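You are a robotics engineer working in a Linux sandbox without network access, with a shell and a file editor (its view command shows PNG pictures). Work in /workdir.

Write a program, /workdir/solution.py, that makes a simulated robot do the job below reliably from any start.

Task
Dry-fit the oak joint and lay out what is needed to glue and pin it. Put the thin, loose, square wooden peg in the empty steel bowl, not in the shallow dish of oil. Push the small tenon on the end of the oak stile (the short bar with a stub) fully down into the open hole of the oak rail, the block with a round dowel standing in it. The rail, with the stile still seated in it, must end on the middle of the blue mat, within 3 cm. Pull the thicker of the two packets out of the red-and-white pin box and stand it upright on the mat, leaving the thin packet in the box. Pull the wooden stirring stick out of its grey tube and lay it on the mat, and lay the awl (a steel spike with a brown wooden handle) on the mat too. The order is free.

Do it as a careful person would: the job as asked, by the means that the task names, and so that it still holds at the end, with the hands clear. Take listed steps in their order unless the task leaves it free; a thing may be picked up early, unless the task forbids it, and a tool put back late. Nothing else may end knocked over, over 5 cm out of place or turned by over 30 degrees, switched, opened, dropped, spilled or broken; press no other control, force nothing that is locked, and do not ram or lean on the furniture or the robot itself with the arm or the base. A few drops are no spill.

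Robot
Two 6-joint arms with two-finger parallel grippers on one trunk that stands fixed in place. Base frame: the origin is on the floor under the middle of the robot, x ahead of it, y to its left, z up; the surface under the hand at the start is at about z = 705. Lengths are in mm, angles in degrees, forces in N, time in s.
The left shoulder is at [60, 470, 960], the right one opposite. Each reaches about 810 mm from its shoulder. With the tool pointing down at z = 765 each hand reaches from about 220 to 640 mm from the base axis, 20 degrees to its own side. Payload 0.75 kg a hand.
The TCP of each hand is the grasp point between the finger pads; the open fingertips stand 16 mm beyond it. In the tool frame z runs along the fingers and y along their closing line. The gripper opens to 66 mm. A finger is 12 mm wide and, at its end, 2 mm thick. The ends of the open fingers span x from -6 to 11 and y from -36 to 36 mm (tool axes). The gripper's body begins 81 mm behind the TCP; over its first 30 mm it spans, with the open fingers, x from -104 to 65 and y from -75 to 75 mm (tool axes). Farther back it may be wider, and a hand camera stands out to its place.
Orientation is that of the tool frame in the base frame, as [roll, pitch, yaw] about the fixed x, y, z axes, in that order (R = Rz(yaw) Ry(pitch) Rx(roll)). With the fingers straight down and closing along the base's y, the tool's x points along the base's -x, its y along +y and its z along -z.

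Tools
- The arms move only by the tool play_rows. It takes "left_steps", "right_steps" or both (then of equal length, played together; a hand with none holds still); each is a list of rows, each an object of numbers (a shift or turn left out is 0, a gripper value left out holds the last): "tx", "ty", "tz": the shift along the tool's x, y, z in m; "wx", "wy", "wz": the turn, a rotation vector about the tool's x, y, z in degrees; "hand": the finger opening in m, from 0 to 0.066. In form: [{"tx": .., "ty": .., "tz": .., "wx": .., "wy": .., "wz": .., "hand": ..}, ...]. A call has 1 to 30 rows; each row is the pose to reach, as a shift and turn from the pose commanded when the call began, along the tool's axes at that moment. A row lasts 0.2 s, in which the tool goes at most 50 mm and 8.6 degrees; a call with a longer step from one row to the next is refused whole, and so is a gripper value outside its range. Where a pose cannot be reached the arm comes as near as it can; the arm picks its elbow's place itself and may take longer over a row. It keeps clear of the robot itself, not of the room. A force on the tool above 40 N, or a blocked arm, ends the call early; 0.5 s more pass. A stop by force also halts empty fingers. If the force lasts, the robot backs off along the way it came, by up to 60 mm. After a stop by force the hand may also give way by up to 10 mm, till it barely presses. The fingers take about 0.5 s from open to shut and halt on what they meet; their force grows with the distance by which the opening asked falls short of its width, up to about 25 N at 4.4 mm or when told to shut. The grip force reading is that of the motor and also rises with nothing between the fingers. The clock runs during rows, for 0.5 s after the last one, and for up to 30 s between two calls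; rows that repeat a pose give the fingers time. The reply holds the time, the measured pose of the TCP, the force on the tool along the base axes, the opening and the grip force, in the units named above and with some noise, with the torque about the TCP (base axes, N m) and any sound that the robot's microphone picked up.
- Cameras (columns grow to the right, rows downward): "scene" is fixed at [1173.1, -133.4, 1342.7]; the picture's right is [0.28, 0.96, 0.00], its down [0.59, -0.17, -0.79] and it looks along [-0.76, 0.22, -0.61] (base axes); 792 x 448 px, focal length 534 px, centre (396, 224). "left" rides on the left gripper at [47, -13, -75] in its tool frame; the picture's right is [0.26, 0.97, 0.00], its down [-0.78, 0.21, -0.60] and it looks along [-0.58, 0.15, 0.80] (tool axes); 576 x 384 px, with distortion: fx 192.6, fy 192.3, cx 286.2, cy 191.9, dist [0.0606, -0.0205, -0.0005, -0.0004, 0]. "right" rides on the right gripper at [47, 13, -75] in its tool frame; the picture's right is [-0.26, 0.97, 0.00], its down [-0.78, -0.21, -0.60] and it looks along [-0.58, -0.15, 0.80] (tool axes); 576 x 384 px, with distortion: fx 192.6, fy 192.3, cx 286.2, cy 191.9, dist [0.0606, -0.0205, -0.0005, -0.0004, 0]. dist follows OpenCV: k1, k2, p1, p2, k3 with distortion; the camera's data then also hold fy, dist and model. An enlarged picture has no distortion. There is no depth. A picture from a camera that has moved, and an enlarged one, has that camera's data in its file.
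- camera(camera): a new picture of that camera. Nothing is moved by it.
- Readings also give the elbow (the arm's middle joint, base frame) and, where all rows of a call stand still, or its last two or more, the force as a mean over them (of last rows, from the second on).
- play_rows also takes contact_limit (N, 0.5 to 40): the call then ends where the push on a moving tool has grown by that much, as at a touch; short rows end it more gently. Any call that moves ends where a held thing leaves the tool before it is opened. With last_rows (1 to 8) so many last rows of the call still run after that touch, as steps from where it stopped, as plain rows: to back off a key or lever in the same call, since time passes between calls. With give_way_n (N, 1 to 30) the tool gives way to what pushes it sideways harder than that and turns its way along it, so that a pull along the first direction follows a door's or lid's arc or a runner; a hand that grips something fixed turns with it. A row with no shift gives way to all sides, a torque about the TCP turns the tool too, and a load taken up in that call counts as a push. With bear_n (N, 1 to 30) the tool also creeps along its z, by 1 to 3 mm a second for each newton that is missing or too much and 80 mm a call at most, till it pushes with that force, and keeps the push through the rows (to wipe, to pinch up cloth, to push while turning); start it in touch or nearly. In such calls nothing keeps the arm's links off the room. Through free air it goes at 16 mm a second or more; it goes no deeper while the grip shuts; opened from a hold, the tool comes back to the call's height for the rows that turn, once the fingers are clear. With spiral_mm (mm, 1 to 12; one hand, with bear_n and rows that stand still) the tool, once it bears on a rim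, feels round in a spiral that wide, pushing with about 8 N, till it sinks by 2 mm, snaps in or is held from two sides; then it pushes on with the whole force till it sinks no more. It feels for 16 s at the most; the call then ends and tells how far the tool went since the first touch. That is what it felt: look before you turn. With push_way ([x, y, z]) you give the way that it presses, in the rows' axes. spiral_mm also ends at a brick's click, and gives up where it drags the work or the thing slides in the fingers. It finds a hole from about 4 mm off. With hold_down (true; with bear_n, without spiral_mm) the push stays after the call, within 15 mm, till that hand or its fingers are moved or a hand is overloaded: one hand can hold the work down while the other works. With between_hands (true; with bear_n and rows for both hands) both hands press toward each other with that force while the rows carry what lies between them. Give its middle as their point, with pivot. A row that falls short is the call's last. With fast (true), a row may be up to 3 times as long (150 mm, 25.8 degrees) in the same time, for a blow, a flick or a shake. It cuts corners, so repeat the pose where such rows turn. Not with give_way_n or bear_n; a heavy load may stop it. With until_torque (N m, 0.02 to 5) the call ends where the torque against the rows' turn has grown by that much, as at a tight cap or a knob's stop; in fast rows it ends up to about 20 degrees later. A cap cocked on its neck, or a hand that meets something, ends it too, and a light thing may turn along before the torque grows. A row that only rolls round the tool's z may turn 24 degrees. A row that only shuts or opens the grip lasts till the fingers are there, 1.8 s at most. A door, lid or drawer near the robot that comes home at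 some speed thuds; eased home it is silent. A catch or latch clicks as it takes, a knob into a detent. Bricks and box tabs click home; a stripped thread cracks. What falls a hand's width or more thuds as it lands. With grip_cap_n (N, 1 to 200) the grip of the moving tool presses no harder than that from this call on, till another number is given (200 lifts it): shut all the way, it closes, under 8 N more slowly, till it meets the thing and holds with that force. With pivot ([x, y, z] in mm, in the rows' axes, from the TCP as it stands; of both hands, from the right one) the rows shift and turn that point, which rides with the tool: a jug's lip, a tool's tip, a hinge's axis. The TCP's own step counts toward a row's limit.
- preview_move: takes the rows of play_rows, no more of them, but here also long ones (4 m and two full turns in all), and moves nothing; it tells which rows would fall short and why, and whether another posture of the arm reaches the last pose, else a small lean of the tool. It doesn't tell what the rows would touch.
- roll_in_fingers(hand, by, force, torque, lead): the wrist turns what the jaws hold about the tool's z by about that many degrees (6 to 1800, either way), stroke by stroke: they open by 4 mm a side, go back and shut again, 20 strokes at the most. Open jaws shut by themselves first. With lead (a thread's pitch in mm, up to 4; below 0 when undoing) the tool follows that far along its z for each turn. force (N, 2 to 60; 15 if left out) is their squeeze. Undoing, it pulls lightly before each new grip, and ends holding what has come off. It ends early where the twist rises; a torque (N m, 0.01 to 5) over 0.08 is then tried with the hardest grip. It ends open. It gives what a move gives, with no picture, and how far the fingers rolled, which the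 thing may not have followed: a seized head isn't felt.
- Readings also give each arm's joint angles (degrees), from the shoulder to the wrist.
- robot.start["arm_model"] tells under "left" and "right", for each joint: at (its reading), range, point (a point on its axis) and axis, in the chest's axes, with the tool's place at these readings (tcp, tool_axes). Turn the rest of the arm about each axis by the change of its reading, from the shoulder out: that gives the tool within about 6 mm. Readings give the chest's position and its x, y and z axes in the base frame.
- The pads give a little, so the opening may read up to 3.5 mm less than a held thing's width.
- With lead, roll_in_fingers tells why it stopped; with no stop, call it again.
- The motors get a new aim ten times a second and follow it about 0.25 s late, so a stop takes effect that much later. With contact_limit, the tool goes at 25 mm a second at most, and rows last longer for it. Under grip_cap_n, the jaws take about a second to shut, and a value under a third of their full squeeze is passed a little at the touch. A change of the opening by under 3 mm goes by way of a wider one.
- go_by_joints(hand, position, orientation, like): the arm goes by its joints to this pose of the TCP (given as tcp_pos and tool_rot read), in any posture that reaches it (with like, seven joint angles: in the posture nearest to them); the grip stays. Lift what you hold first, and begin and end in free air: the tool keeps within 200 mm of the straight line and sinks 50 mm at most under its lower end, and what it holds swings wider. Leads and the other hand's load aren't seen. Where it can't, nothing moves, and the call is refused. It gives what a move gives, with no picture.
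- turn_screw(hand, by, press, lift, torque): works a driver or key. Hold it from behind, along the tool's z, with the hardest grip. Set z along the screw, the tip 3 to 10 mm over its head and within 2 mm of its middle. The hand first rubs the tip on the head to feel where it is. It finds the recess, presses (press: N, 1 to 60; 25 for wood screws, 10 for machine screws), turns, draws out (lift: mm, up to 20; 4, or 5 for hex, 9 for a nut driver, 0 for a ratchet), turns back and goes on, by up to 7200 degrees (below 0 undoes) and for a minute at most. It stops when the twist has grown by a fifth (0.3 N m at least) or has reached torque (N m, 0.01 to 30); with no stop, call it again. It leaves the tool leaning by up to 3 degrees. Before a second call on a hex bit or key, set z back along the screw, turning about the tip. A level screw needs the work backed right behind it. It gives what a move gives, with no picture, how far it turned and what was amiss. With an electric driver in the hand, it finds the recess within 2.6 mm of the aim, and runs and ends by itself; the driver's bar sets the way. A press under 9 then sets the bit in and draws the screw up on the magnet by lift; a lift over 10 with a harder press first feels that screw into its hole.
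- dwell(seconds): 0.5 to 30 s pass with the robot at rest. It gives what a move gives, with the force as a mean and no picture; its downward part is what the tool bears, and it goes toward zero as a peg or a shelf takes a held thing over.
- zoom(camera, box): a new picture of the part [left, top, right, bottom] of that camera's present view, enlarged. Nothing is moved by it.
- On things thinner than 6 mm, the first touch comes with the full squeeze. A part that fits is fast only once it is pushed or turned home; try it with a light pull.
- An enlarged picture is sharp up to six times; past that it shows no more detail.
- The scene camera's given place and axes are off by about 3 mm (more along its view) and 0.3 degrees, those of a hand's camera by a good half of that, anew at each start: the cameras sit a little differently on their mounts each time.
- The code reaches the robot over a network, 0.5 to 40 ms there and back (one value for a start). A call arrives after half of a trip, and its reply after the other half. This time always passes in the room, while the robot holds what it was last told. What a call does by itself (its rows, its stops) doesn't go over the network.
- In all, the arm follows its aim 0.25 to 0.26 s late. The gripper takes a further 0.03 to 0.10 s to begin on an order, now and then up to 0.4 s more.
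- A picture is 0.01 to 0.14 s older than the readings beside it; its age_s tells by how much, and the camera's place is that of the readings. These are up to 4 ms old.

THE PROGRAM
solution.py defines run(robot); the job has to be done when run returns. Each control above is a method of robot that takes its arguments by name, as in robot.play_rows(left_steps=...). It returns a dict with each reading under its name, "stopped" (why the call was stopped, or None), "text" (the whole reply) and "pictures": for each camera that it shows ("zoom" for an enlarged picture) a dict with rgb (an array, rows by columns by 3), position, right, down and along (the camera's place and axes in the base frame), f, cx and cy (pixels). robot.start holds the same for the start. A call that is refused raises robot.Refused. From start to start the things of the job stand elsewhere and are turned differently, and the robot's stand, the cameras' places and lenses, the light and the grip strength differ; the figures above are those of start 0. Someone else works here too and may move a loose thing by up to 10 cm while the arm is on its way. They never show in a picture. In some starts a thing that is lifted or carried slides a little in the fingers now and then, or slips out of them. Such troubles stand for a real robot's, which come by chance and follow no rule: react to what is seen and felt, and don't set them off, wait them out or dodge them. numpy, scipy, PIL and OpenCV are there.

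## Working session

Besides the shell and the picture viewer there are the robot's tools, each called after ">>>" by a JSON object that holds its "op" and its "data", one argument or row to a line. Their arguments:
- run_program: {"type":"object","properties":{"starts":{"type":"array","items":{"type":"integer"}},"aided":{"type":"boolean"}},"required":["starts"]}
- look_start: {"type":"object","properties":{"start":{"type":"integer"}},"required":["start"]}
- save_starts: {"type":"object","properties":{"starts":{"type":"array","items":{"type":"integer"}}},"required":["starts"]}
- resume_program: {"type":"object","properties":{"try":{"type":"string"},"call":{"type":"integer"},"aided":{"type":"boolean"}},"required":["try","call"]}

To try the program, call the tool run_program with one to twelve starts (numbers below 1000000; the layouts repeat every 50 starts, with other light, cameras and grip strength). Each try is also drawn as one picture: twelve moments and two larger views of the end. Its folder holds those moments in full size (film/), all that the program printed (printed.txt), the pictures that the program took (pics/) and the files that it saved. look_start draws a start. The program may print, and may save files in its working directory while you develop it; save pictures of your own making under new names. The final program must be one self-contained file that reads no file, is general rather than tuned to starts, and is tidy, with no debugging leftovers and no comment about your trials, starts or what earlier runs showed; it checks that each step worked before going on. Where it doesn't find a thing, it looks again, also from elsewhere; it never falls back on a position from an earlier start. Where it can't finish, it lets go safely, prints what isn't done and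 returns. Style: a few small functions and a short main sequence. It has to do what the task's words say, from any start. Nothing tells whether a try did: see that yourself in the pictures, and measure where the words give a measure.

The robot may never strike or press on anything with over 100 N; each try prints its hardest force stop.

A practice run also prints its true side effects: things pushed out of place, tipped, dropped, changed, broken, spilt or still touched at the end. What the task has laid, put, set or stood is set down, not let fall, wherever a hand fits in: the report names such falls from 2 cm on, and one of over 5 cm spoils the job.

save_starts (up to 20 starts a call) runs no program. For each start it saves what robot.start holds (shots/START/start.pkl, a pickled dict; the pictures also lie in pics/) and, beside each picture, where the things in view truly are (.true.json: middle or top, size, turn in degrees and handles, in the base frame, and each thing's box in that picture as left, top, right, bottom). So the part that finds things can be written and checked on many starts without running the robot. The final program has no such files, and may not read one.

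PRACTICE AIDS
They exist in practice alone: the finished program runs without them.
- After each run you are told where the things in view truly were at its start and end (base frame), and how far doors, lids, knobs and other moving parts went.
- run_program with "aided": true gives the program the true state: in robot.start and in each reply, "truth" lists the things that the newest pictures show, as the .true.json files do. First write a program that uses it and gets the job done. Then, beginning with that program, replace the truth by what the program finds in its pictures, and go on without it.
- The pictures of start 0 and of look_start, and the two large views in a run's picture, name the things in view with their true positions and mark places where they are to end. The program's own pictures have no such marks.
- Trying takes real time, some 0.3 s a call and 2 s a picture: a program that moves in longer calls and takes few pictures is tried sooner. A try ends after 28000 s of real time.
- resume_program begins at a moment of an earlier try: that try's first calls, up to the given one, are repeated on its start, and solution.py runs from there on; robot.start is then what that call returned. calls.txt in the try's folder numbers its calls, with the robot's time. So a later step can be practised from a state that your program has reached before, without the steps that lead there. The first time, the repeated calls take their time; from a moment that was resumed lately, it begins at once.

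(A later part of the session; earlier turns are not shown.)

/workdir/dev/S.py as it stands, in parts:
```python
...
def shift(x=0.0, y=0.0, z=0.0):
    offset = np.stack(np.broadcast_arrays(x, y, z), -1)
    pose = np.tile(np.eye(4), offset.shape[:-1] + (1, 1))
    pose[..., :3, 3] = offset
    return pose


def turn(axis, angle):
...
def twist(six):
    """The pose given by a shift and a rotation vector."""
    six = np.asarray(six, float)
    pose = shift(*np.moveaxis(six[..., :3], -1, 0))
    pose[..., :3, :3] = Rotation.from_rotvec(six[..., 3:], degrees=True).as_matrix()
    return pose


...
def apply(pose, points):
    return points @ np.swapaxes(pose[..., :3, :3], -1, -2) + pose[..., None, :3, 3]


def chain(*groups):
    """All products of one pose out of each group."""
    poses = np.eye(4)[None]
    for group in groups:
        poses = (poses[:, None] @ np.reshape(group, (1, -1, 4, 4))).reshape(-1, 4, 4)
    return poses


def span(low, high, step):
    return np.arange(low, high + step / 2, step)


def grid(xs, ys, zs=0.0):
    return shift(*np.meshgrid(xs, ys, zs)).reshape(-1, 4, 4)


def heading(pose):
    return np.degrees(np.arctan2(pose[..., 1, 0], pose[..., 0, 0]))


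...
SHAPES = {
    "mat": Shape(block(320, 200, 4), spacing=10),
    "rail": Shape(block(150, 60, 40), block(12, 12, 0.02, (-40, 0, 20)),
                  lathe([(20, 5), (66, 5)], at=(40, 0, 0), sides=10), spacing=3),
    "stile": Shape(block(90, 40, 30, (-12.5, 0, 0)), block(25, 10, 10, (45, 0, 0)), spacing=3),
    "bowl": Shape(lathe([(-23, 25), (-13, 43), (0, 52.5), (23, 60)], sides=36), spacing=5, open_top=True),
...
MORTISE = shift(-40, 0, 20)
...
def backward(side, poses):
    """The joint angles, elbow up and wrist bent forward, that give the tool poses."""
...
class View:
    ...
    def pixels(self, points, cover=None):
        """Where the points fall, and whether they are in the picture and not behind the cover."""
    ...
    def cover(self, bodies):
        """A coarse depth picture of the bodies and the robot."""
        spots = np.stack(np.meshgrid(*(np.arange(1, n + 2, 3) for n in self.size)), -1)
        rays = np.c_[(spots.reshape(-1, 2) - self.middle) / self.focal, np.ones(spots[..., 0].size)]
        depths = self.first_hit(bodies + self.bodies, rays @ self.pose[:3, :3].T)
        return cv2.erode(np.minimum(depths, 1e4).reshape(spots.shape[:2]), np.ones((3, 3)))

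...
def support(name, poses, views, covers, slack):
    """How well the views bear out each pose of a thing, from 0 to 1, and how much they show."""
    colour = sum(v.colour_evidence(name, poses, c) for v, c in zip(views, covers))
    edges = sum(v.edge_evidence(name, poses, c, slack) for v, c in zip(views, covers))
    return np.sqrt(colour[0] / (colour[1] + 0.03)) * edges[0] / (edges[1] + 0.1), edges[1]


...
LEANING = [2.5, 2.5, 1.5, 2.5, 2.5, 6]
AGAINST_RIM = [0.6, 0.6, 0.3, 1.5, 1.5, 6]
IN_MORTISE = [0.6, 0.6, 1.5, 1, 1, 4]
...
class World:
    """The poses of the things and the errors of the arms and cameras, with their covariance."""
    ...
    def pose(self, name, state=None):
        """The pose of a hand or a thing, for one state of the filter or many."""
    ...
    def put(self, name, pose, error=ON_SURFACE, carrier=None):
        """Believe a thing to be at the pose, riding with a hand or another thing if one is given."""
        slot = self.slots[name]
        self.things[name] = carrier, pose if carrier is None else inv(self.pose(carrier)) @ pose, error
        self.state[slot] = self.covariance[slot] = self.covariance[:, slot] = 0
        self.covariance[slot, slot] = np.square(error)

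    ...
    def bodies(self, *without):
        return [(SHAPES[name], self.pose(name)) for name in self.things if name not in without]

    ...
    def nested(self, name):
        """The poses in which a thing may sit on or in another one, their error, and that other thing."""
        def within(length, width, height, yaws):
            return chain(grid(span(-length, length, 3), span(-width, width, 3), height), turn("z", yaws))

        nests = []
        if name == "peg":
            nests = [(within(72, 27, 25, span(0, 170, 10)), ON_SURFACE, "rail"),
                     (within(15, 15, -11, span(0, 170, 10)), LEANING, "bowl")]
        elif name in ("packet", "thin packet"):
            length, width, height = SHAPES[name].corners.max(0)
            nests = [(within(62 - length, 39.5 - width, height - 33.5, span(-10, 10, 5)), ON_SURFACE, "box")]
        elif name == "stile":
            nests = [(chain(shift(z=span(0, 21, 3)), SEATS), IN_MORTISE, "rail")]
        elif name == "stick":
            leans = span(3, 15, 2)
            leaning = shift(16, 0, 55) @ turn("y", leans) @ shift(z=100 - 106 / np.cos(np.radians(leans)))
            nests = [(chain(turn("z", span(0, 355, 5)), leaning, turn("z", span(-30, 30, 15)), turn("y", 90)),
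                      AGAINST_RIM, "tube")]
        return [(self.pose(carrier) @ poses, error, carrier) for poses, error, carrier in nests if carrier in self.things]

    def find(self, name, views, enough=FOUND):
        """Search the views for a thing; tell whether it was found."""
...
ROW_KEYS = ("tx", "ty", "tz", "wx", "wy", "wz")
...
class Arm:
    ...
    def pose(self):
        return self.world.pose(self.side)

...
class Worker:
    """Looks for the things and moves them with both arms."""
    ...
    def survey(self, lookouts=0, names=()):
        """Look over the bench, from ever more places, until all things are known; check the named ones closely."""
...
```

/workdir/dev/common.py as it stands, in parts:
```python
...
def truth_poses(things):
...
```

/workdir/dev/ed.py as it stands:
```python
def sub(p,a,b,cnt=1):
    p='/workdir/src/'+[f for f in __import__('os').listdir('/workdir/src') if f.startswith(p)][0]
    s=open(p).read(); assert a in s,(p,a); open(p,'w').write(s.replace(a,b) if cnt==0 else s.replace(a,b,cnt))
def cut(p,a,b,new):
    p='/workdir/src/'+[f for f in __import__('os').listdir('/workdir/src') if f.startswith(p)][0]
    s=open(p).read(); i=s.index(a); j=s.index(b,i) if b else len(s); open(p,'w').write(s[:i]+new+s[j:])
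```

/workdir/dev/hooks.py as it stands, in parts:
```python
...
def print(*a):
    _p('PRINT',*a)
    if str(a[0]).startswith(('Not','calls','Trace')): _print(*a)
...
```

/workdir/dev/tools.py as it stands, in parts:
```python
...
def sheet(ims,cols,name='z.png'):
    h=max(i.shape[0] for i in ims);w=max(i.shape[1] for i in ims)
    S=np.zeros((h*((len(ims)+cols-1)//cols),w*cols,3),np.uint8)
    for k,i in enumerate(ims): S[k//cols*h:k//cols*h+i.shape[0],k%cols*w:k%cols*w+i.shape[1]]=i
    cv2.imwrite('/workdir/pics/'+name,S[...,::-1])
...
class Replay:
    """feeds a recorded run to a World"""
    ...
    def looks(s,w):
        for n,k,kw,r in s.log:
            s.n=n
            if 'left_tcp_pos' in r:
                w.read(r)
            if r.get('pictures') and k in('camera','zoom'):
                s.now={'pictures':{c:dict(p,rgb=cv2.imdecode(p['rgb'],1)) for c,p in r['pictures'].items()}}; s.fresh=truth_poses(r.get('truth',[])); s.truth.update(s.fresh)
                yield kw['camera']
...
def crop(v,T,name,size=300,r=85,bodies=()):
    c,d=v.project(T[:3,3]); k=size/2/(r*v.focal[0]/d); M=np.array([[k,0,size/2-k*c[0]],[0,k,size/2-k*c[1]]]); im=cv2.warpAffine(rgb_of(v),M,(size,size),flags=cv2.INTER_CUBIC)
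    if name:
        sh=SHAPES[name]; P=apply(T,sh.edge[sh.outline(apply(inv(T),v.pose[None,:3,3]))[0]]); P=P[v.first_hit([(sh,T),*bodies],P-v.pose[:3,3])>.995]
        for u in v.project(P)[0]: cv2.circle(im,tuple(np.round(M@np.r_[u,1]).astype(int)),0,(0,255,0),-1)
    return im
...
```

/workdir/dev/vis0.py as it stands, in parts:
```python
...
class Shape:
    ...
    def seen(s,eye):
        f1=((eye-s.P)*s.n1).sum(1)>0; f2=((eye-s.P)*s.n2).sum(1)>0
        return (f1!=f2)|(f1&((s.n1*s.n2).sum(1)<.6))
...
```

```bash
cd /workdir/runs; grep "GRIP\|PLACE\|PRINT\|best rail" 012_start18/dbg.txt | awk '{k=$3$4$5$6$7$8; if(k!=p) print; p=k}' | cut -c1-150 | head -40 | tail -28; grep "best rail" 012_start18/dbg.txt | head; n=$(grep -m1 "missed the rail" 012_start18/dbg.txt | sed 's/\[\([0-9]*\).*/\1/'); awk -v N=$n '{n=substr($1,2)+0} n>=N-22 && n<=N' 012_start18/dbg.txt | sed -E 's/ (mat|bowl|box|thin|tube|packe|awl|stick|peg) ?:[0-9.\/]+(\[[^]]*\])?//g' | cut -c1-190 | tail -22
```

```text
[192 332s] PLACE stile True 1 [ 667.6 -103.9  781.7] 155 hand [ 666.7 -104.1  815.6] lean 52 toward 15 x -166 0.0s
[418 566s] PRINT the tenon doesn't go into the mortise
[418 566s] PLACE stile False 1 [ 410. -240.  720.] 180 hand [ 433.4 -239.7  724.8] lean 1 toward -124 x 180 0.0s
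[439 611s] GRIP packet left w 44 grace 0 [606.  159.4 802.2] lean 38 toward -1 x 179 q [ 36.7  49.1  71.6 -41.8  34.4  63.3] site [-24.    0.   50.4] 
[458 647s] PLACE packet True 1 [592.4  -3.3 752. ] -30 hand [571.3   8.7 801.6] lean 37 toward -30 x 150 0.2s
[477 670s] GRIP stick left w 16 grace 0 [479.1 282.3 843.8] lean 49 toward 31 x 23 q [ 43.   27.6 110.8 -71.7  50.8 -60.6] site [-35.4  -0.  -17.4] 0.
[494 703s] PLACE stick False 1 [410. -60. 708.] -60 hand [392.4 -30.  727.1] lean 28 toward -60 x 120 0.3s
[501 712s] PRINT the hand no longer fits at the stick
[502 722s] PRINT there is no place to set down the stick
[506 735s] PRINT the left arm was stopped: stopped in row 17 (left hand): the held thing left the tool; the commanded pose is now the measured one
[513 743s] PRINT no arm can take the awl
[517 743s] GRIP rail right w 60 grace 2.5 [666.3 -96.3 744. ] lean 52 toward 15 x -165 q [ 37.4  68.7  50.8 -61.   18.   74. ] site [14.5 -0.  14.5] 0
[537 826s] PRINT the fingers missed the rail
[537 826s] GRIP rail right w 60 grace 2.5 [666.3 -96.4 744. ] lean 52 toward 15 x -165 q [ 37.4  68.7  50.8 -61.   18.   74. ] site [14.5 -0.  14.5] 0
[556 876s] PRINT the fingers missed the rail
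[556 876s] GRIP rail right w 60 grace 2.5 [666.3 -96.4 744. ] lean 52 toward 15 x -165 q [ 37.4  68.7  50.8 -60.9  18.   73.9] site [14.5 -0.  14.5] 0
[575 926s] PRINT the fingers missed the rail
[575 926s] GRIP rail right w 60 grace 2.5 [666.3 -96.4 744. ] lean 52 toward 15 x -165 q [ 37.4  68.7  50.8 -60.9  18.   73.9] site [14.5 -0.  14.5] 0
[594 976s] PRINT the fingers missed the rail
[594 976s] GRIP rail right w 60 grace 2.5 [666.3 -96.3 744. ] lean 52 toward 15 x -165 q [ 37.4  68.7  50.8 -60.8  18.   73.8] site [14.5 -0.  14.5] 0
[613 1026s] PRINT the fingers missed the rail
[613 1026s] GRIP stile right w 40 grace 0 [ 470.3 -234.6  726.1] lean 7 toward -10 x 174 q [33.2 42.6 93.9 -9.9 37.  46.8] site [-41.2   0.    6.3] 0.
[632 1070s] PRINT the fingers missed the stile
[632 1070s] GRIP stile right w 40 grace 0 [ 459.8 -233.2  725. ] lean 15 toward 176 x 174 q [28.6 51.3 76.5  6.6 64.1 31.7] site [-30.5   0.    5.2] 0
[651 1112s] PRINT the fingers missed the stile
[651 1112s] GRIP stile right w 40 grace 0 [ 445.9 -232.   725. ] lean 8 toward 179 x 174 q [31.2 45.8 87.3  3.  52.3 35.7] site [-16.7   0.    5.3] 0.
[670 1152s] PRINT the fingers missed the stile
[670 1152s] GRIP stile right w 40 grace 0 [ 445.3 -231.8  724.8] lean 1 toward -103 x 174 q [33.2 42.7 93.5 -2.5 43.  41.3] site [-16.   0.   5.] 0.2s
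[8 10s]   best rail 0.76 [372.6 -10.6 725. ] -90 3.5s [ 3.6 -7.6  0. ]
[517 743s] look 514 scene f880 3.9s rail:0.71/0.88[ 0.2 -5.5  0.5] stile:0.77/1.00[-1.4 -4.4 -0.1]
[517 743s] look 515 scene f1050 3.9s
[517 743s] look 516 scene f815 3.9s rail:0.70/1.00[ 0.2 -5.5  0.5] stile:0.78/1.00[-1.4 -4.4 -0.1]
[517 743s] look 517 scene f889 3.9s rail:0.72/0.82[ 0.2 -5.5  0.5]
[517 743s] GRIP rail right w 60 grace 2.5 [666.3 -96.3 744. ] lean 52 toward 15 x -165 q [ 37.4  68.7  50.8 -61.   18.   74. ] site [14.5 -0.  14.5] 0.2s
[519 778s]     travel right miss [  8.7  11.8 164.3] [ 3.9 10.9 -3.4] at [633.  -96.  941.9] lead [ 0.2 15.5 -3.7 -3.8  0.3  4. ] F [-0.7, -0.1, 4.0] 
[522 778s] look 520 right f193 2.6s 
[522 778s] look 521 scene f1481 2.6s rail:0.73/1.00[ 0.2 -5.5  0.5] stile:0.88/0.55[-1.5 -4.4 -0.1]
[522 778s] look 522 right f246 2.6s 
[523 787s]     slide right miss [ 11.5   9.4 146.9] [ 3.   9.7 -2.8] at [656.4 -92.8 908. ] lead [-0.  15.8 -5.8 -0.4  0.9  0.7] F [-14.8, -11.8, 5.9] 
[525 787s] look 524 scene f1481 1.9s rail:0.75/0.98[ 0.2 -5.5  0.5] stile:0.88/0.55[-1.6 -4.4 -0.2]
[525 787s] look 525 right f182 1.9s 
[529 804s]     settle right miss [ 20.   15.6 137.7] [ 2.7 10.3 -3.1] at [665.  -86.6 898.8] lead [ 0.1 16.1 -5.7 -0.9  1.   1.1] F [-6.1, -5.0, 5.2] 
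[531 811s]     slide right miss [ 13.9  10.5 144.2] [ 2.6  9.1 -2.6] at [680.2 -85.9 888.2] lead [-0.  16.4 -7.1 -0.   1.3  0.1] F [-16.8, -15.4, 6.9] 
[533 819s]     settle right miss [ 20.   16.7 148.8] [ 3.  10.5 -3.2] at [686.3 -79.7 892.8] lead [ 0.2 16.8 -7.4  1.6  1.2 -1.8] F [-2.6, -2.8, 3.7] 
[534 820s]     fingers 0 -> 0.1
[535 822s]     fingers 66 -> 66.2
[536 824s]     slide right miss [-12.5  -9.  164.4] [ 3.4 10.5 -3.1] at [ 626.3 -103.6 1077.1] lead [ 0.4 11.9 -0.9 -8.9  0.   9.5] F [16.0, 14.3, -4.4] 
[537 826s]     fingers 66 -> 66.2
[537 826s] PRINT the fingers missed the rail
[537 826s] GRIP rail right w 60 grace 2.5 [666.3 -96.4 744. ] lean 52 toward 15 x -165 q [ 37.4  68.7  50.8 -61.   18.   74. ] site [14.5 -0.  14.5] 0.2s
```

```bash
cd /workdir/dev; python3 - <<'E'
from tools import *
import re
R=Replay('012_start18')
for n,k,kw,r in R.log:
    if (503<=n<=519 or n in(523,)) and k not in('camera','zoom'):
        print(n,k,[a for a in kw if 'steps' in a or a=='hand'],r['time'],'R',r['right_tcp_pos'],r['right_joint angles'],'L',r['left_tcp_pos'],r['left_finger_gap'],[l[:400] for l in r['text'].split('\n') if not re.match(r'(left|right|time|chest)',l)])
E
```

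```text
503 play_rows ['left_steps'] 724.3 R [293.5, -491.7, 1067.9] [-6.4, -27.7, 0.0, 115.2, 1.3, 86.3, -6.2] L [389.5, -26.1, 857.5] 15.2 ['stops so far: 1, the hardest at 40 N']
504 play_rows ['left_steps'] 730.1 R [293.5, -491.7, 1067.9] [-6.4, -27.7, 0.0, 115.2, 1.3, 86.3, -6.2] L [351.3, 32.8, 855.5] 15.2 ['stops so far: 1, the hardest at 40 N']
505 play_rows ['left_steps'] 734.1 R [293.5, -491.7, 1067.8] [-6.4, -27.7, 0.0, 115.2, 1.3, 86.3, -6.2] L [350.4, 33.7, 776.7] 0.0 ['stops so far: 1, the hardest at 40 N', 'stopped in row 17 (left hand): the held thing left the tool; the commanded pose is now the measured one']
506 go_by_joints ['hand'] 734.8 R [293.5, -491.7, 1067.8] [-6.4, -27.7, 0.0, 115.2, 1.3, 86.3, -6.2] L [350.1, 34.7, 774.9] 0.0 ['stops so far: 1, the hardest at 40 N']
507 play_rows ['left_steps'] 736.4 R [293.5, -491.7, 1067.8] [-6.4, -27.7, 0.0, 115.2, 1.3, 86.3, -6.2] L [346.2, 32.3, 817.4] 0.0 ['stops so far: 1, the hardest at 40 N']
508 play_rows ['left_steps'] 741.2 R [293.5, -491.7, 1067.8] [-6.4, -27.7, 0.0, 115.2, 1.3, 86.3, -6.2] L [352.2, 423.9, 1032.1] 0.0 ['stops so far: 1, the hardest at 40 N']
509 play_rows ['left_steps'] 742.7 R [293.5, -491.7, 1067.8] [-6.4, -27.7, 0.0, 115.2, 1.3, 86.3, -6.2] L [297.8, 477.0, 1037.6] 0.0 ['stops so far: 1, the hardest at 40 N']
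518 play_rows ['right_steps'] 775.3 R [582.8, -327.9, 1107.8] [22.0, 7.9, 0.0, 84.3, -27.1, 44.4, 35.0] L [294.7, 478.0, 1037.9] 0.0 ['stops so far: 1, the hardest at 40 N']
519 play_rows ['right_steps'] 778.4 R [624.7, -79.5, 942.2] [39.2, 40.1, 0.0, 73.7, -78.1, 16.0, 93.0] L [294.6, 477.9, 1038.0] 0.0 ['stops so far: 1, the hardest at 40 N']
523 play_rows ['right_steps'] 786.9 R [648.3, -76.0, 908.9] [38.1, 47.4, 0.0, 66.0, -72.2, 16.0, 86.0] L [294.4, 477.8, 1038.3] 0.0 ['stops so far: 1, the hardest at 40 N']
```

```bash
cd /workdir/dev; cat > d9.py <<'E'
from tools import *
import re,sys
R=Replay(sys.argv[1]); side=sys.argv[2]; cmd=None
def tool(r):
    T=shift(*r[side+'_tcp_pos']); T[:3,:3]=Rotation.from_euler('xyz',r[side+'_tool_rot'],degrees=True).as_matrix(); return T
for n,k,kw,r in R.log:
    if k=='go_by_joints' and kw['hand']==side:
        cmd=shift(*kw['position']); cmd[:3,:3]=Rotation.from_euler('xyz',kw['orientation'],degrees=True).as_matrix()
    elif k=='play_rows' and side+'_steps' in kw:
        row=kw[side+'_steps']; cmd=cmd@twist([row[a]*(1000 if a[0]=='t' else 1) for a in ROW_KEYS])
    else: continue
    if int(sys.argv[3])<=n<=int(sys.argv[4]): print(n,k[:5],r['time'],'cmd',cmd[:3,3],'read-cmd',(tool(r)-cmd)[:3,3],'qcmd',backward(side,cmd),'q',np.delete(r[side+'_joint angles'],2),[l[:300] for l in r['text'].split('\n') if not re.match(r'(left|right|time|chest|stops so)',l)])
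E
python3 d9.py 012_start18 right 415 523
```

```text
415 play_ 562.3 cmd [709.  -69.3 779.7] read-cmd [  2.2   6.5 105.5] qcmd [  37.    85.1   31.1 -134.8   29.8  140.9] q [  37.1   70.8   43.  -139.5   31.7  146.8] []
416 play_ 563.6 cmd [696.2 -79.  722. ] read-cmd [ 13.2  14.1 156.8] qcmd [  37.    89.5   31.1 -134.8   29.8  140.9] q [  37.    70.9   44.2 -140.7   32.4  148.1] []
417 play_ 565.0 cmd [694.7 -80.2 714.2] read-cmd [ 12.2  14.8 156.6] qcmd [  37.    90.6   30.2 -134.8   29.8  140.9] q [  37.    70.9   45.4 -141.9   32.7  149.5] []
418 play_ 566.2 cmd [695.1 -70.8 731.7] read-cmd [ 11.5   8.2 140.9] qcmd [  37.6   88.9   30.7 -133.7   29.6  140. ] q [  37.4   70.9   44.8 -140.    32.3  147.3] []
419 play_ 571.2 cmd [ 651.5 -219.1  945.9] read-cmd [ -9.4  -7.4 113.8] qcmd [ 35.1  39.8  71.1 -68.5  46.3  88.1] q [ 34.5  28.4  71.5 -64.6  45.6  83.3] []
420 play_ 575.1 cmd [ 436.1 -235.   778.9] read-cmd [ 12.9   5.1 112.2] qcmd [32.9 33.7 97.6 -2.8 48.3 35.6] q [31.9 18.6 98.8 -0.6 51.3 32.4] []
426 play_ 586.5 cmd [ 442.1 -225.9  727.9] read-cmd [ 15.5   8.1 109.2] qcmd [34.1 42.1 93.7 -4.9 44.7 37.9] q [33.3 26.8 97.  -2.9 46.7 35.2] []
429 play_ 592.2 cmd [ 448.7 -226.6  716. ] read-cmd [ 16.7  12.5 110.5] qcmd [32.9 44.4 91.8 -2.8 44.4 36.5] q [32.6 29.4 94.9 -1.  46.5 34. ] []
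430 play_ 594.8 cmd [ 447.  -226.9  709. ] read-cmd [ 19.8  12.6 111.1] qcmd [33.4 45.5 91.5 -4.  44.3 37.2] q [32.8 30.4 94.5 -2.2 46.2 34.5] []
431 play_ 597.3 cmd [ 442.8 -228.4  705.1] read-cmd [ 21.7  13.2 111.7] qcmd [33.6 46.  91.4 -4.3 44.9 37.6] q [33.  30.8 94.3 -2.5 46.8 34.9] []
432 play_ 599.6 cmd [ 442.1 -228.1  702.9] read-cmd [ 22.8  14.1 113.2] qcmd [33.7 46.2 91.5 -4.4 44.6 37.7] q [33.1 30.9 94.3 -2.8 46.6 35.4] []
433 play_ 604.2 cmd [ 432.9 -234.6  697.7] read-cmd [ 22.6  16.7 108. ] qcmd [33.4 45.9 93.8 -3.7 43.3 36.2] q [33.1 31.  96.6 -1.9 45.1 33.9] []
434 play_ 605.9 cmd [ 431.4 -235.7  689.1] read-cmd [ 22.7  16.2 109.5] qcmd [33.3 47.2 93.3 -3.5 43.1 35.8] q [32.9 31.8 96.6 -1.5 44.9 33. ] []
435 play_ 607.2 cmd [ 431.4 -235.7  689.1] read-cmd [ 23.1  15.7 109.4] qcmd [33.3 47.2 93.3 -3.5 43.1 35.8] q [32.9 31.9 96.6 -1.8 45.  33.1] []
436 play_ 609.6 cmd [ 469.7 -212.1  891.5] read-cmd [-6.9 -6.8 94.6] qcmd [33.3 22.5 92.7 -3.5 52.6 35.8] q [32.4 10.6 92.9 -1.3 56.2 32.9] []
437 play_ 610.9 cmd [ 469.7 -212.1  891.5] read-cmd [-6.7 -7.1 96. ] qcmd [33.3 22.5 92.7 -3.5 52.6 35.8] q [32.3 10.5 92.9 -1.2 56.3 32.9] []
440 play_ 618.6 cmd [ 302.8 -479.3 1043.4] read-cmd [-15.2 -24.1  55.2] qcmd [  1.1 -23.3 116.5  -4.   84.9   2.8] q [-13.  -29.9 111.2   5.2  89.8 -11.4] []
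458 play_ 646.8 cmd [ 308.5 -471.7 1009.7] read-cmd [-15.1 -20.3  63. ] qcmd [  4.8 -18.7 119.4  -6.5  81.7   6.4] q [ -6.7 -28.1 114.7   1.5  86.6  -6.3] []
518 play_ 775.3 cmd [ 603.7 -307.   991.7] read-cmd [-20.9 -20.9 116.1] qcmd [ 24.6  20.6  85.5 -35.9  42.1  43.3] q [ 22.    7.9  84.3 -27.1  44.4  35. ] []
519 play_ 778.4 cmd [618.2 -83.8 788.1] read-cmd [  6.5   4.3 154.1] qcmd [ 39.4  55.5  70.1 -82.3  16.4  97.4] q [ 39.2  40.1  73.7 -78.1  16.   93. ] []
523 play_ 786.9 cmd [641.7 -85.3 757.7] read-cmd [  6.6   9.3 151.2] qcmd [ 38.1  63.1  60.3 -73.   17.   87.1] q [ 38.1  47.4  66.  -72.2  16.   86. ] []
```

```bash
cd /workdir/dev; export OMP_NUM_THREADS=1 OPENBLAS_NUM_THREADS=1; cat >> tools.py <<'E'
class Tape:
    """plays back recorded replies in order"""
    Refused=KeyError
    def __init__(s,run):
        R=Replay(run); s.log,s.start,s.truth,s.n=R.log,R.start,dict(R.truth),0
    def __getattr__(s,k):
        def f(**kw):
            pic=k in('camera','zoom')
            if not pic and s.log[s.n][1] in('camera','zoom'): return s.last
            while pic and s.log[s.n][1] not in('camera','zoom'): s.n+=1
            r=dict(s.log[s.n][3]); s.n+=1
            if r.get('pictures'): r['pictures']={c:dict(p,rgb=cv2.imdecode(p['rgb'],1)) for c,p in r['pictures'].items()}
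            if not pic: s.last=r
            s.truth.update(truth_poses(r.get('truth') or []))
            return r
        return f
def surveyed(run):
    import S
    T=Tape(run); W=Worker(T); V=[]; old=W.world.look
    def look(*a): v=old(*a); V.extend(v); return v
    W.world.look=look; W.survey(2); return T,W.world,V
E
cat > d10.py <<'E'
from tools import *
import sys
ims=[]
for run in sys.argv[1:]:
    T,w,V=surveyed(run); P=w.pose('stick'); off=(w.pose('tube')-T.truth['tube'])[:3,3]; tr=shift(*off)@T.truth['stick']
    cov=[v.cover(w.bodies('mat','stick')) for v in V]
    print(run,'stick err',(P-tr)[:3,3],'axis',P[:3,0].round(2).tolist(),P[:3,1].round(2).tolist())
    for v,c in zip(V,cov):
        a,b=support('stick',np.array([P,tr]),[v],[c],1.5)
        if b.max()>.1:
            print('  ',v.camera,round(v.focal[0]),a.round(2).tolist(),b.round(2).tolist())
            ims.append(crop(v,shift(z=30)@P if 0 else P,'stick',300,115,[(SHAPES['tube'],w.pose('tube'))]))
    w.find('stick',V); print('  again',(w.pose('stick')-tr)[:3,3])
    P=w.pose('rail'); print('  rail',heading(P).round(),heading(T.truth['rail']).round())
    for v in V:
        a,b=support('rail',np.array([P,P@turn('z',180)]),[v],[v.cover(w.bodies('mat','rail'))],1.5)
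        if b.max()>.1: print('  ',v.camera,round(v.focal[0]),a.round(2).tolist(),b.round(2).tolist())
sheet(ims,5)
E
python3 d10.py 012_start0 012_start18
```

```text
012_start0 stick err [-0.5  0.  -0.8] axis [-0.18, 0.01, -0.98] [0.49, 0.87, -0.08]
   scene 1322 [0.72, 0.64] [0.51, 0.49]
   left 193 [0.31, 0.45] [0.71, 0.7]
   left 395 [0.28, 0.5] [0.77, 0.75]
  again [-0.9 -0.4 -0.8]
  rail 90.0 90.0
   scene 1172 [0.78, 0.69] [0.94, 0.97]
   scene 1322 [0.64, 0.62] [0.48, 0.4]
   scene 989 [0.67, 0.68] [0.31, 0.31]
   scene 934 [0.65, 0.57] [0.41, 0.38]
   right 193 [0.64, 0.73] [0.79, 0.82]
   right 395 [0.73, 0.66] [0.81, 0.83]
012_start18 stick err [-0.6  3.3 -2.4] axis [-0.21, -0.04, -0.98] [-0.46, 0.88, 0.06]
   scene 1050 [0.27, 0.56] [0.5, 0.51]
   scene 884 [0.29, 0.49] [0.43, 0.42]
   left 193 [0.36, 0.3] [0.24, 0.35]
   left 395 [0.42, 0.32] [0.2, 0.21]
  again [-0.6  2.9 -0.2]
  rail -90.0 90.0
   scene 882 [0.7, 0.73] [0.97, 0.95]
   scene 1050 [0.71, 0.76] [0.97, 0.96]
   scene 806 [0.71, 0.73] [0.58, 0.58]
   scene 884 [0.69, 0.73] [0.97, 0.96]
   right 193 [0.6, 0.63] [0.95, 0.93]
   right 395 [0.59, 0.69] [0.75, 0.65]
   left 193 [0.62, 0.69] [0.86, 0.82]
   left 395 [0.72, 0.77] [0.75, 0.78]
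```

View /workdir/pics/z.png

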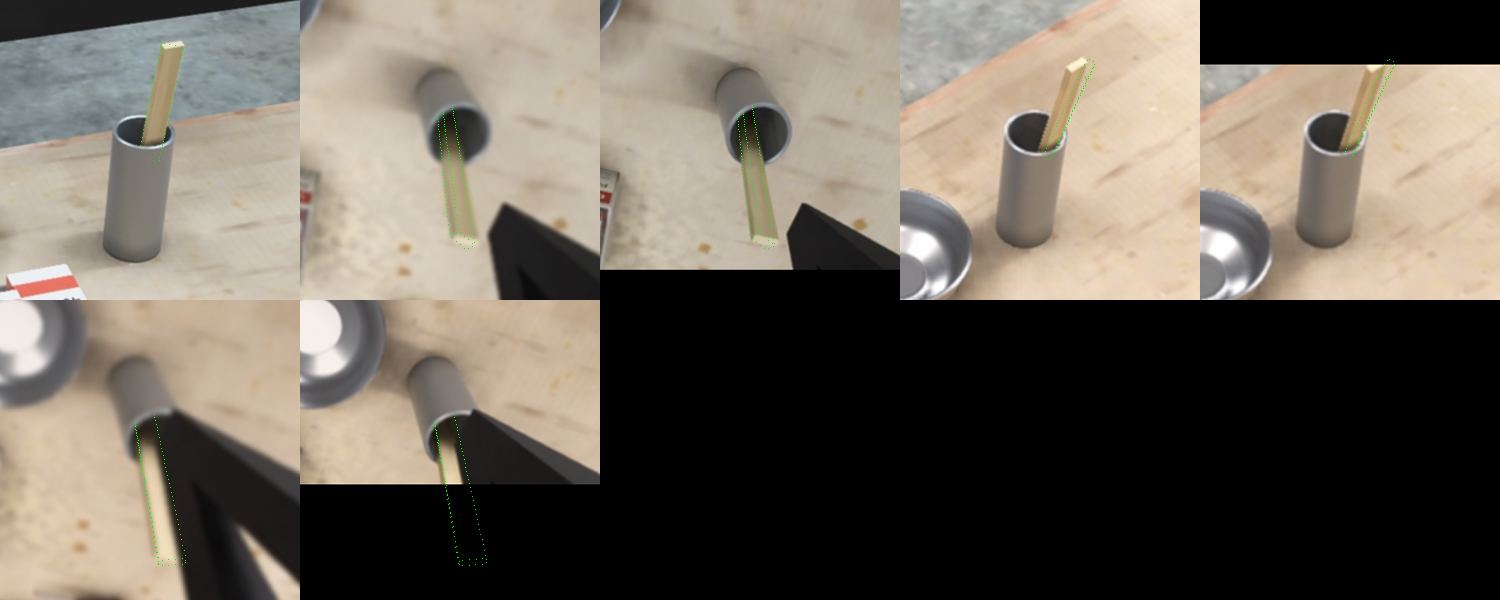

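```bash
cd /workdir/dev; export OMP_NUM_THREADS=1 OPENBLAS_NUM_THREADS=1; python3 - <<'E'
from ed import *
sub('s3','AGAINST_RIM = [0.6, 0.6, 0.3, 1.5, 1.5, 6]','AGAINST_RIM = [0.6, 0.6, 0.3, 1.5, 1.5, 1.5]')
sub('s3','''            nests = [(chain(turn("z", span(0, 355, 5)), leaning, turn("z", span(-30, 30, 15)), turn("y", 90)),
                      AGAINST_RIM, "tube")]''','''            nests = [(chain(turn("z", span(0, 357, 3)), leaning, turn("y", 90)), AGAINST_RIM, "tube")]''')
sub('s3','leans = span(3, 15, 2)','leans = span(3, 15, 1)')
E
cat > d11.py <<'E'
from tools import *
import sys
for run in sys.argv[1:]:
    R=Replay(run); w=World(R); T=dict(R.truth)
    for n in('mat','rail','stile','bowl','box','tube','peg'):
        if n in T: w.put(n,T[n])
    out=[]
    for k,cam in enumerate(R.looks(w)):
        if k>13: break
        v,=w.look((cam,None)); P=w.pose('rail'); cover=v.cover(w.bodies('rail'))
        pts=apply(P@turn('z',np.array([0,180]))@MORTISE,grid((-3,0,3),(-3,0,3))[:,:3,3]); px,seen=v.pixels(pts,cover); L=v.tone[px][...,0]
        if seen.any(): out.append(f'{cam[0]}{v.focal[0]/norm((P-v.pose)[:3,3]):.1f}:{L[0].mean()-L[1].mean():.2f}/{L[0].min()-L[1].min():.2f}({seen[0].sum()}{seen[1].sum()})')
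    print(run[4:],' '.join(out),flush=True)
E
(python3 d11.py 007_start{1,2,3,6,7} 012_start0 > /tmp/a.txt 2>&1 & sleep 1; python3 d11.py 007_start{9,13,18,19,32} 012_start5 >/tmp/b.txt 2>&1; wait); cat /tmp/a.txt /tmp/b.txt
```

```text
start1 s1.4:0.10/-0.68(09) s1.0:0.12/-0.70(09) s1.5:0.16/-0.65(09) s1.0:0.13/-0.71(09) s1.5:0.20/0.28(09) r0.5:-0.47/-0.41(69) r1.0:-0.59/-0.52(89) l0.4:0.21/-0.16(09)
start2 s0.8:-0.65/-0.63(69) s0.9:-0.66/-0.61(99) s0.7:-0.95/-1.00(70) s0.8:-0.70/-0.66(99) r0.5:-0.81/-0.83(99) r1.0:-0.85/-1.30(99) l0.4:-1.18/-2.37(09) l0.9:0.11/0.35(09)
start3 s1.0:-0.77/-0.51(99) s1.0:-0.84/-0.51(99) r0.5:-0.25/0.12(40) r1.0:-0.31/-0.02(80) l0.4:0.05/-0.12(09)
start6 s1.2:0.38/-0.16(09) s0.9:0.25/0.30(09) s1.1:0.60/0.51(09) r0.5:-0.52/-0.50(39) r1.0:-0.60/-0.47(89) l0.4:0.25/-0.33(09)
start7 s0.9:-0.13/-0.19(99) s1.0:-0.32/-0.49(09) s0.8:-0.13/-0.21(99) s0.9:-0.02/-0.02(09) r0.5:-0.12/-0.18(69) r1.1:-0.12/-0.20(99) l0.4:-2.66/-2.68(09)
start0 s1.1:-0.76/-0.74(99) s1.2:0.56/0.72(09) s0.9:0.49/0.59(09) r0.5:-1.31/-1.33(59) r1.1:-1.72/-1.70(99) r1.1:-0.49/-0.31(99) s3.0:-0.73/-0.50(99) r2.3:-0.42/-0.24(99) s3.0:-0.75/-0.53(99) r2.8:-0.32/-0.10(99) s3.0:-0.56/-0.48(99)
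start9 s1.3:-0.82/-0.63(99) s1.3:0.51/0.68(09) r0.5:0.98/0.06(20) r1.0:-1.42/-1.80(10)
start13 s1.2:-0.81/-0.80(99) s1.2:0.48/0.75(09) s1.0:0.55/0.69(09) r0.5:-0.94/-1.18(49) r1.1:-1.12/-1.38(89) l0.4:0.29/-0.22(09)
start18 s0.8:-0.74/-0.83(99) s1.0:-0.75/-0.80(99) s0.8:-1.39/-1.54(70) s0.8:-0.84/-0.85(99) r0.5:-0.56/-0.44(99) r1.0:-0.60/-0.37(97) l0.5:-0.36/-0.98(09) l0.9:-0.65/-1.04(39)
start19 s1.3:0.57/0.54(09) s1.1:0.57/0.48(09) s1.2:0.60/0.53(09) s1.2:0.39/0.53(09) r0.5:-0.71/-0.67(57) r1.0:-0.97/-0.85(89) l0.4:0.24/-0.02(09)
start32 s1.4:-0.74/-0.64(99) s1.1:-0.81/-0.72(99) s1.2:0.41/0.57(05) r0.5:-0.64/-0.56(47) r1.0:-0.85/-0.74(89) l0.4:0.30/0.13(09)
start5 s0.8:-0.72/-0.68(89) s1.0:-0.64/-0.64(69) s0.7:-0.76/-0.69(99) s0.9:0.33/0.10(09) r0.5:-1.27/-1.57(39) r1.1:-1.47/-1.81(89) l0.4:0.30/0.42(09) r1.1:-1.16/-0.90(69) s2.6:-0.71/-0.46(99) r2.4:-1.10/-1.09(99) s2.6:-0.68/-0.47(99) r2.7:-1.04/-0.82(99) s2.6:-0.68/-0.41(99)
```

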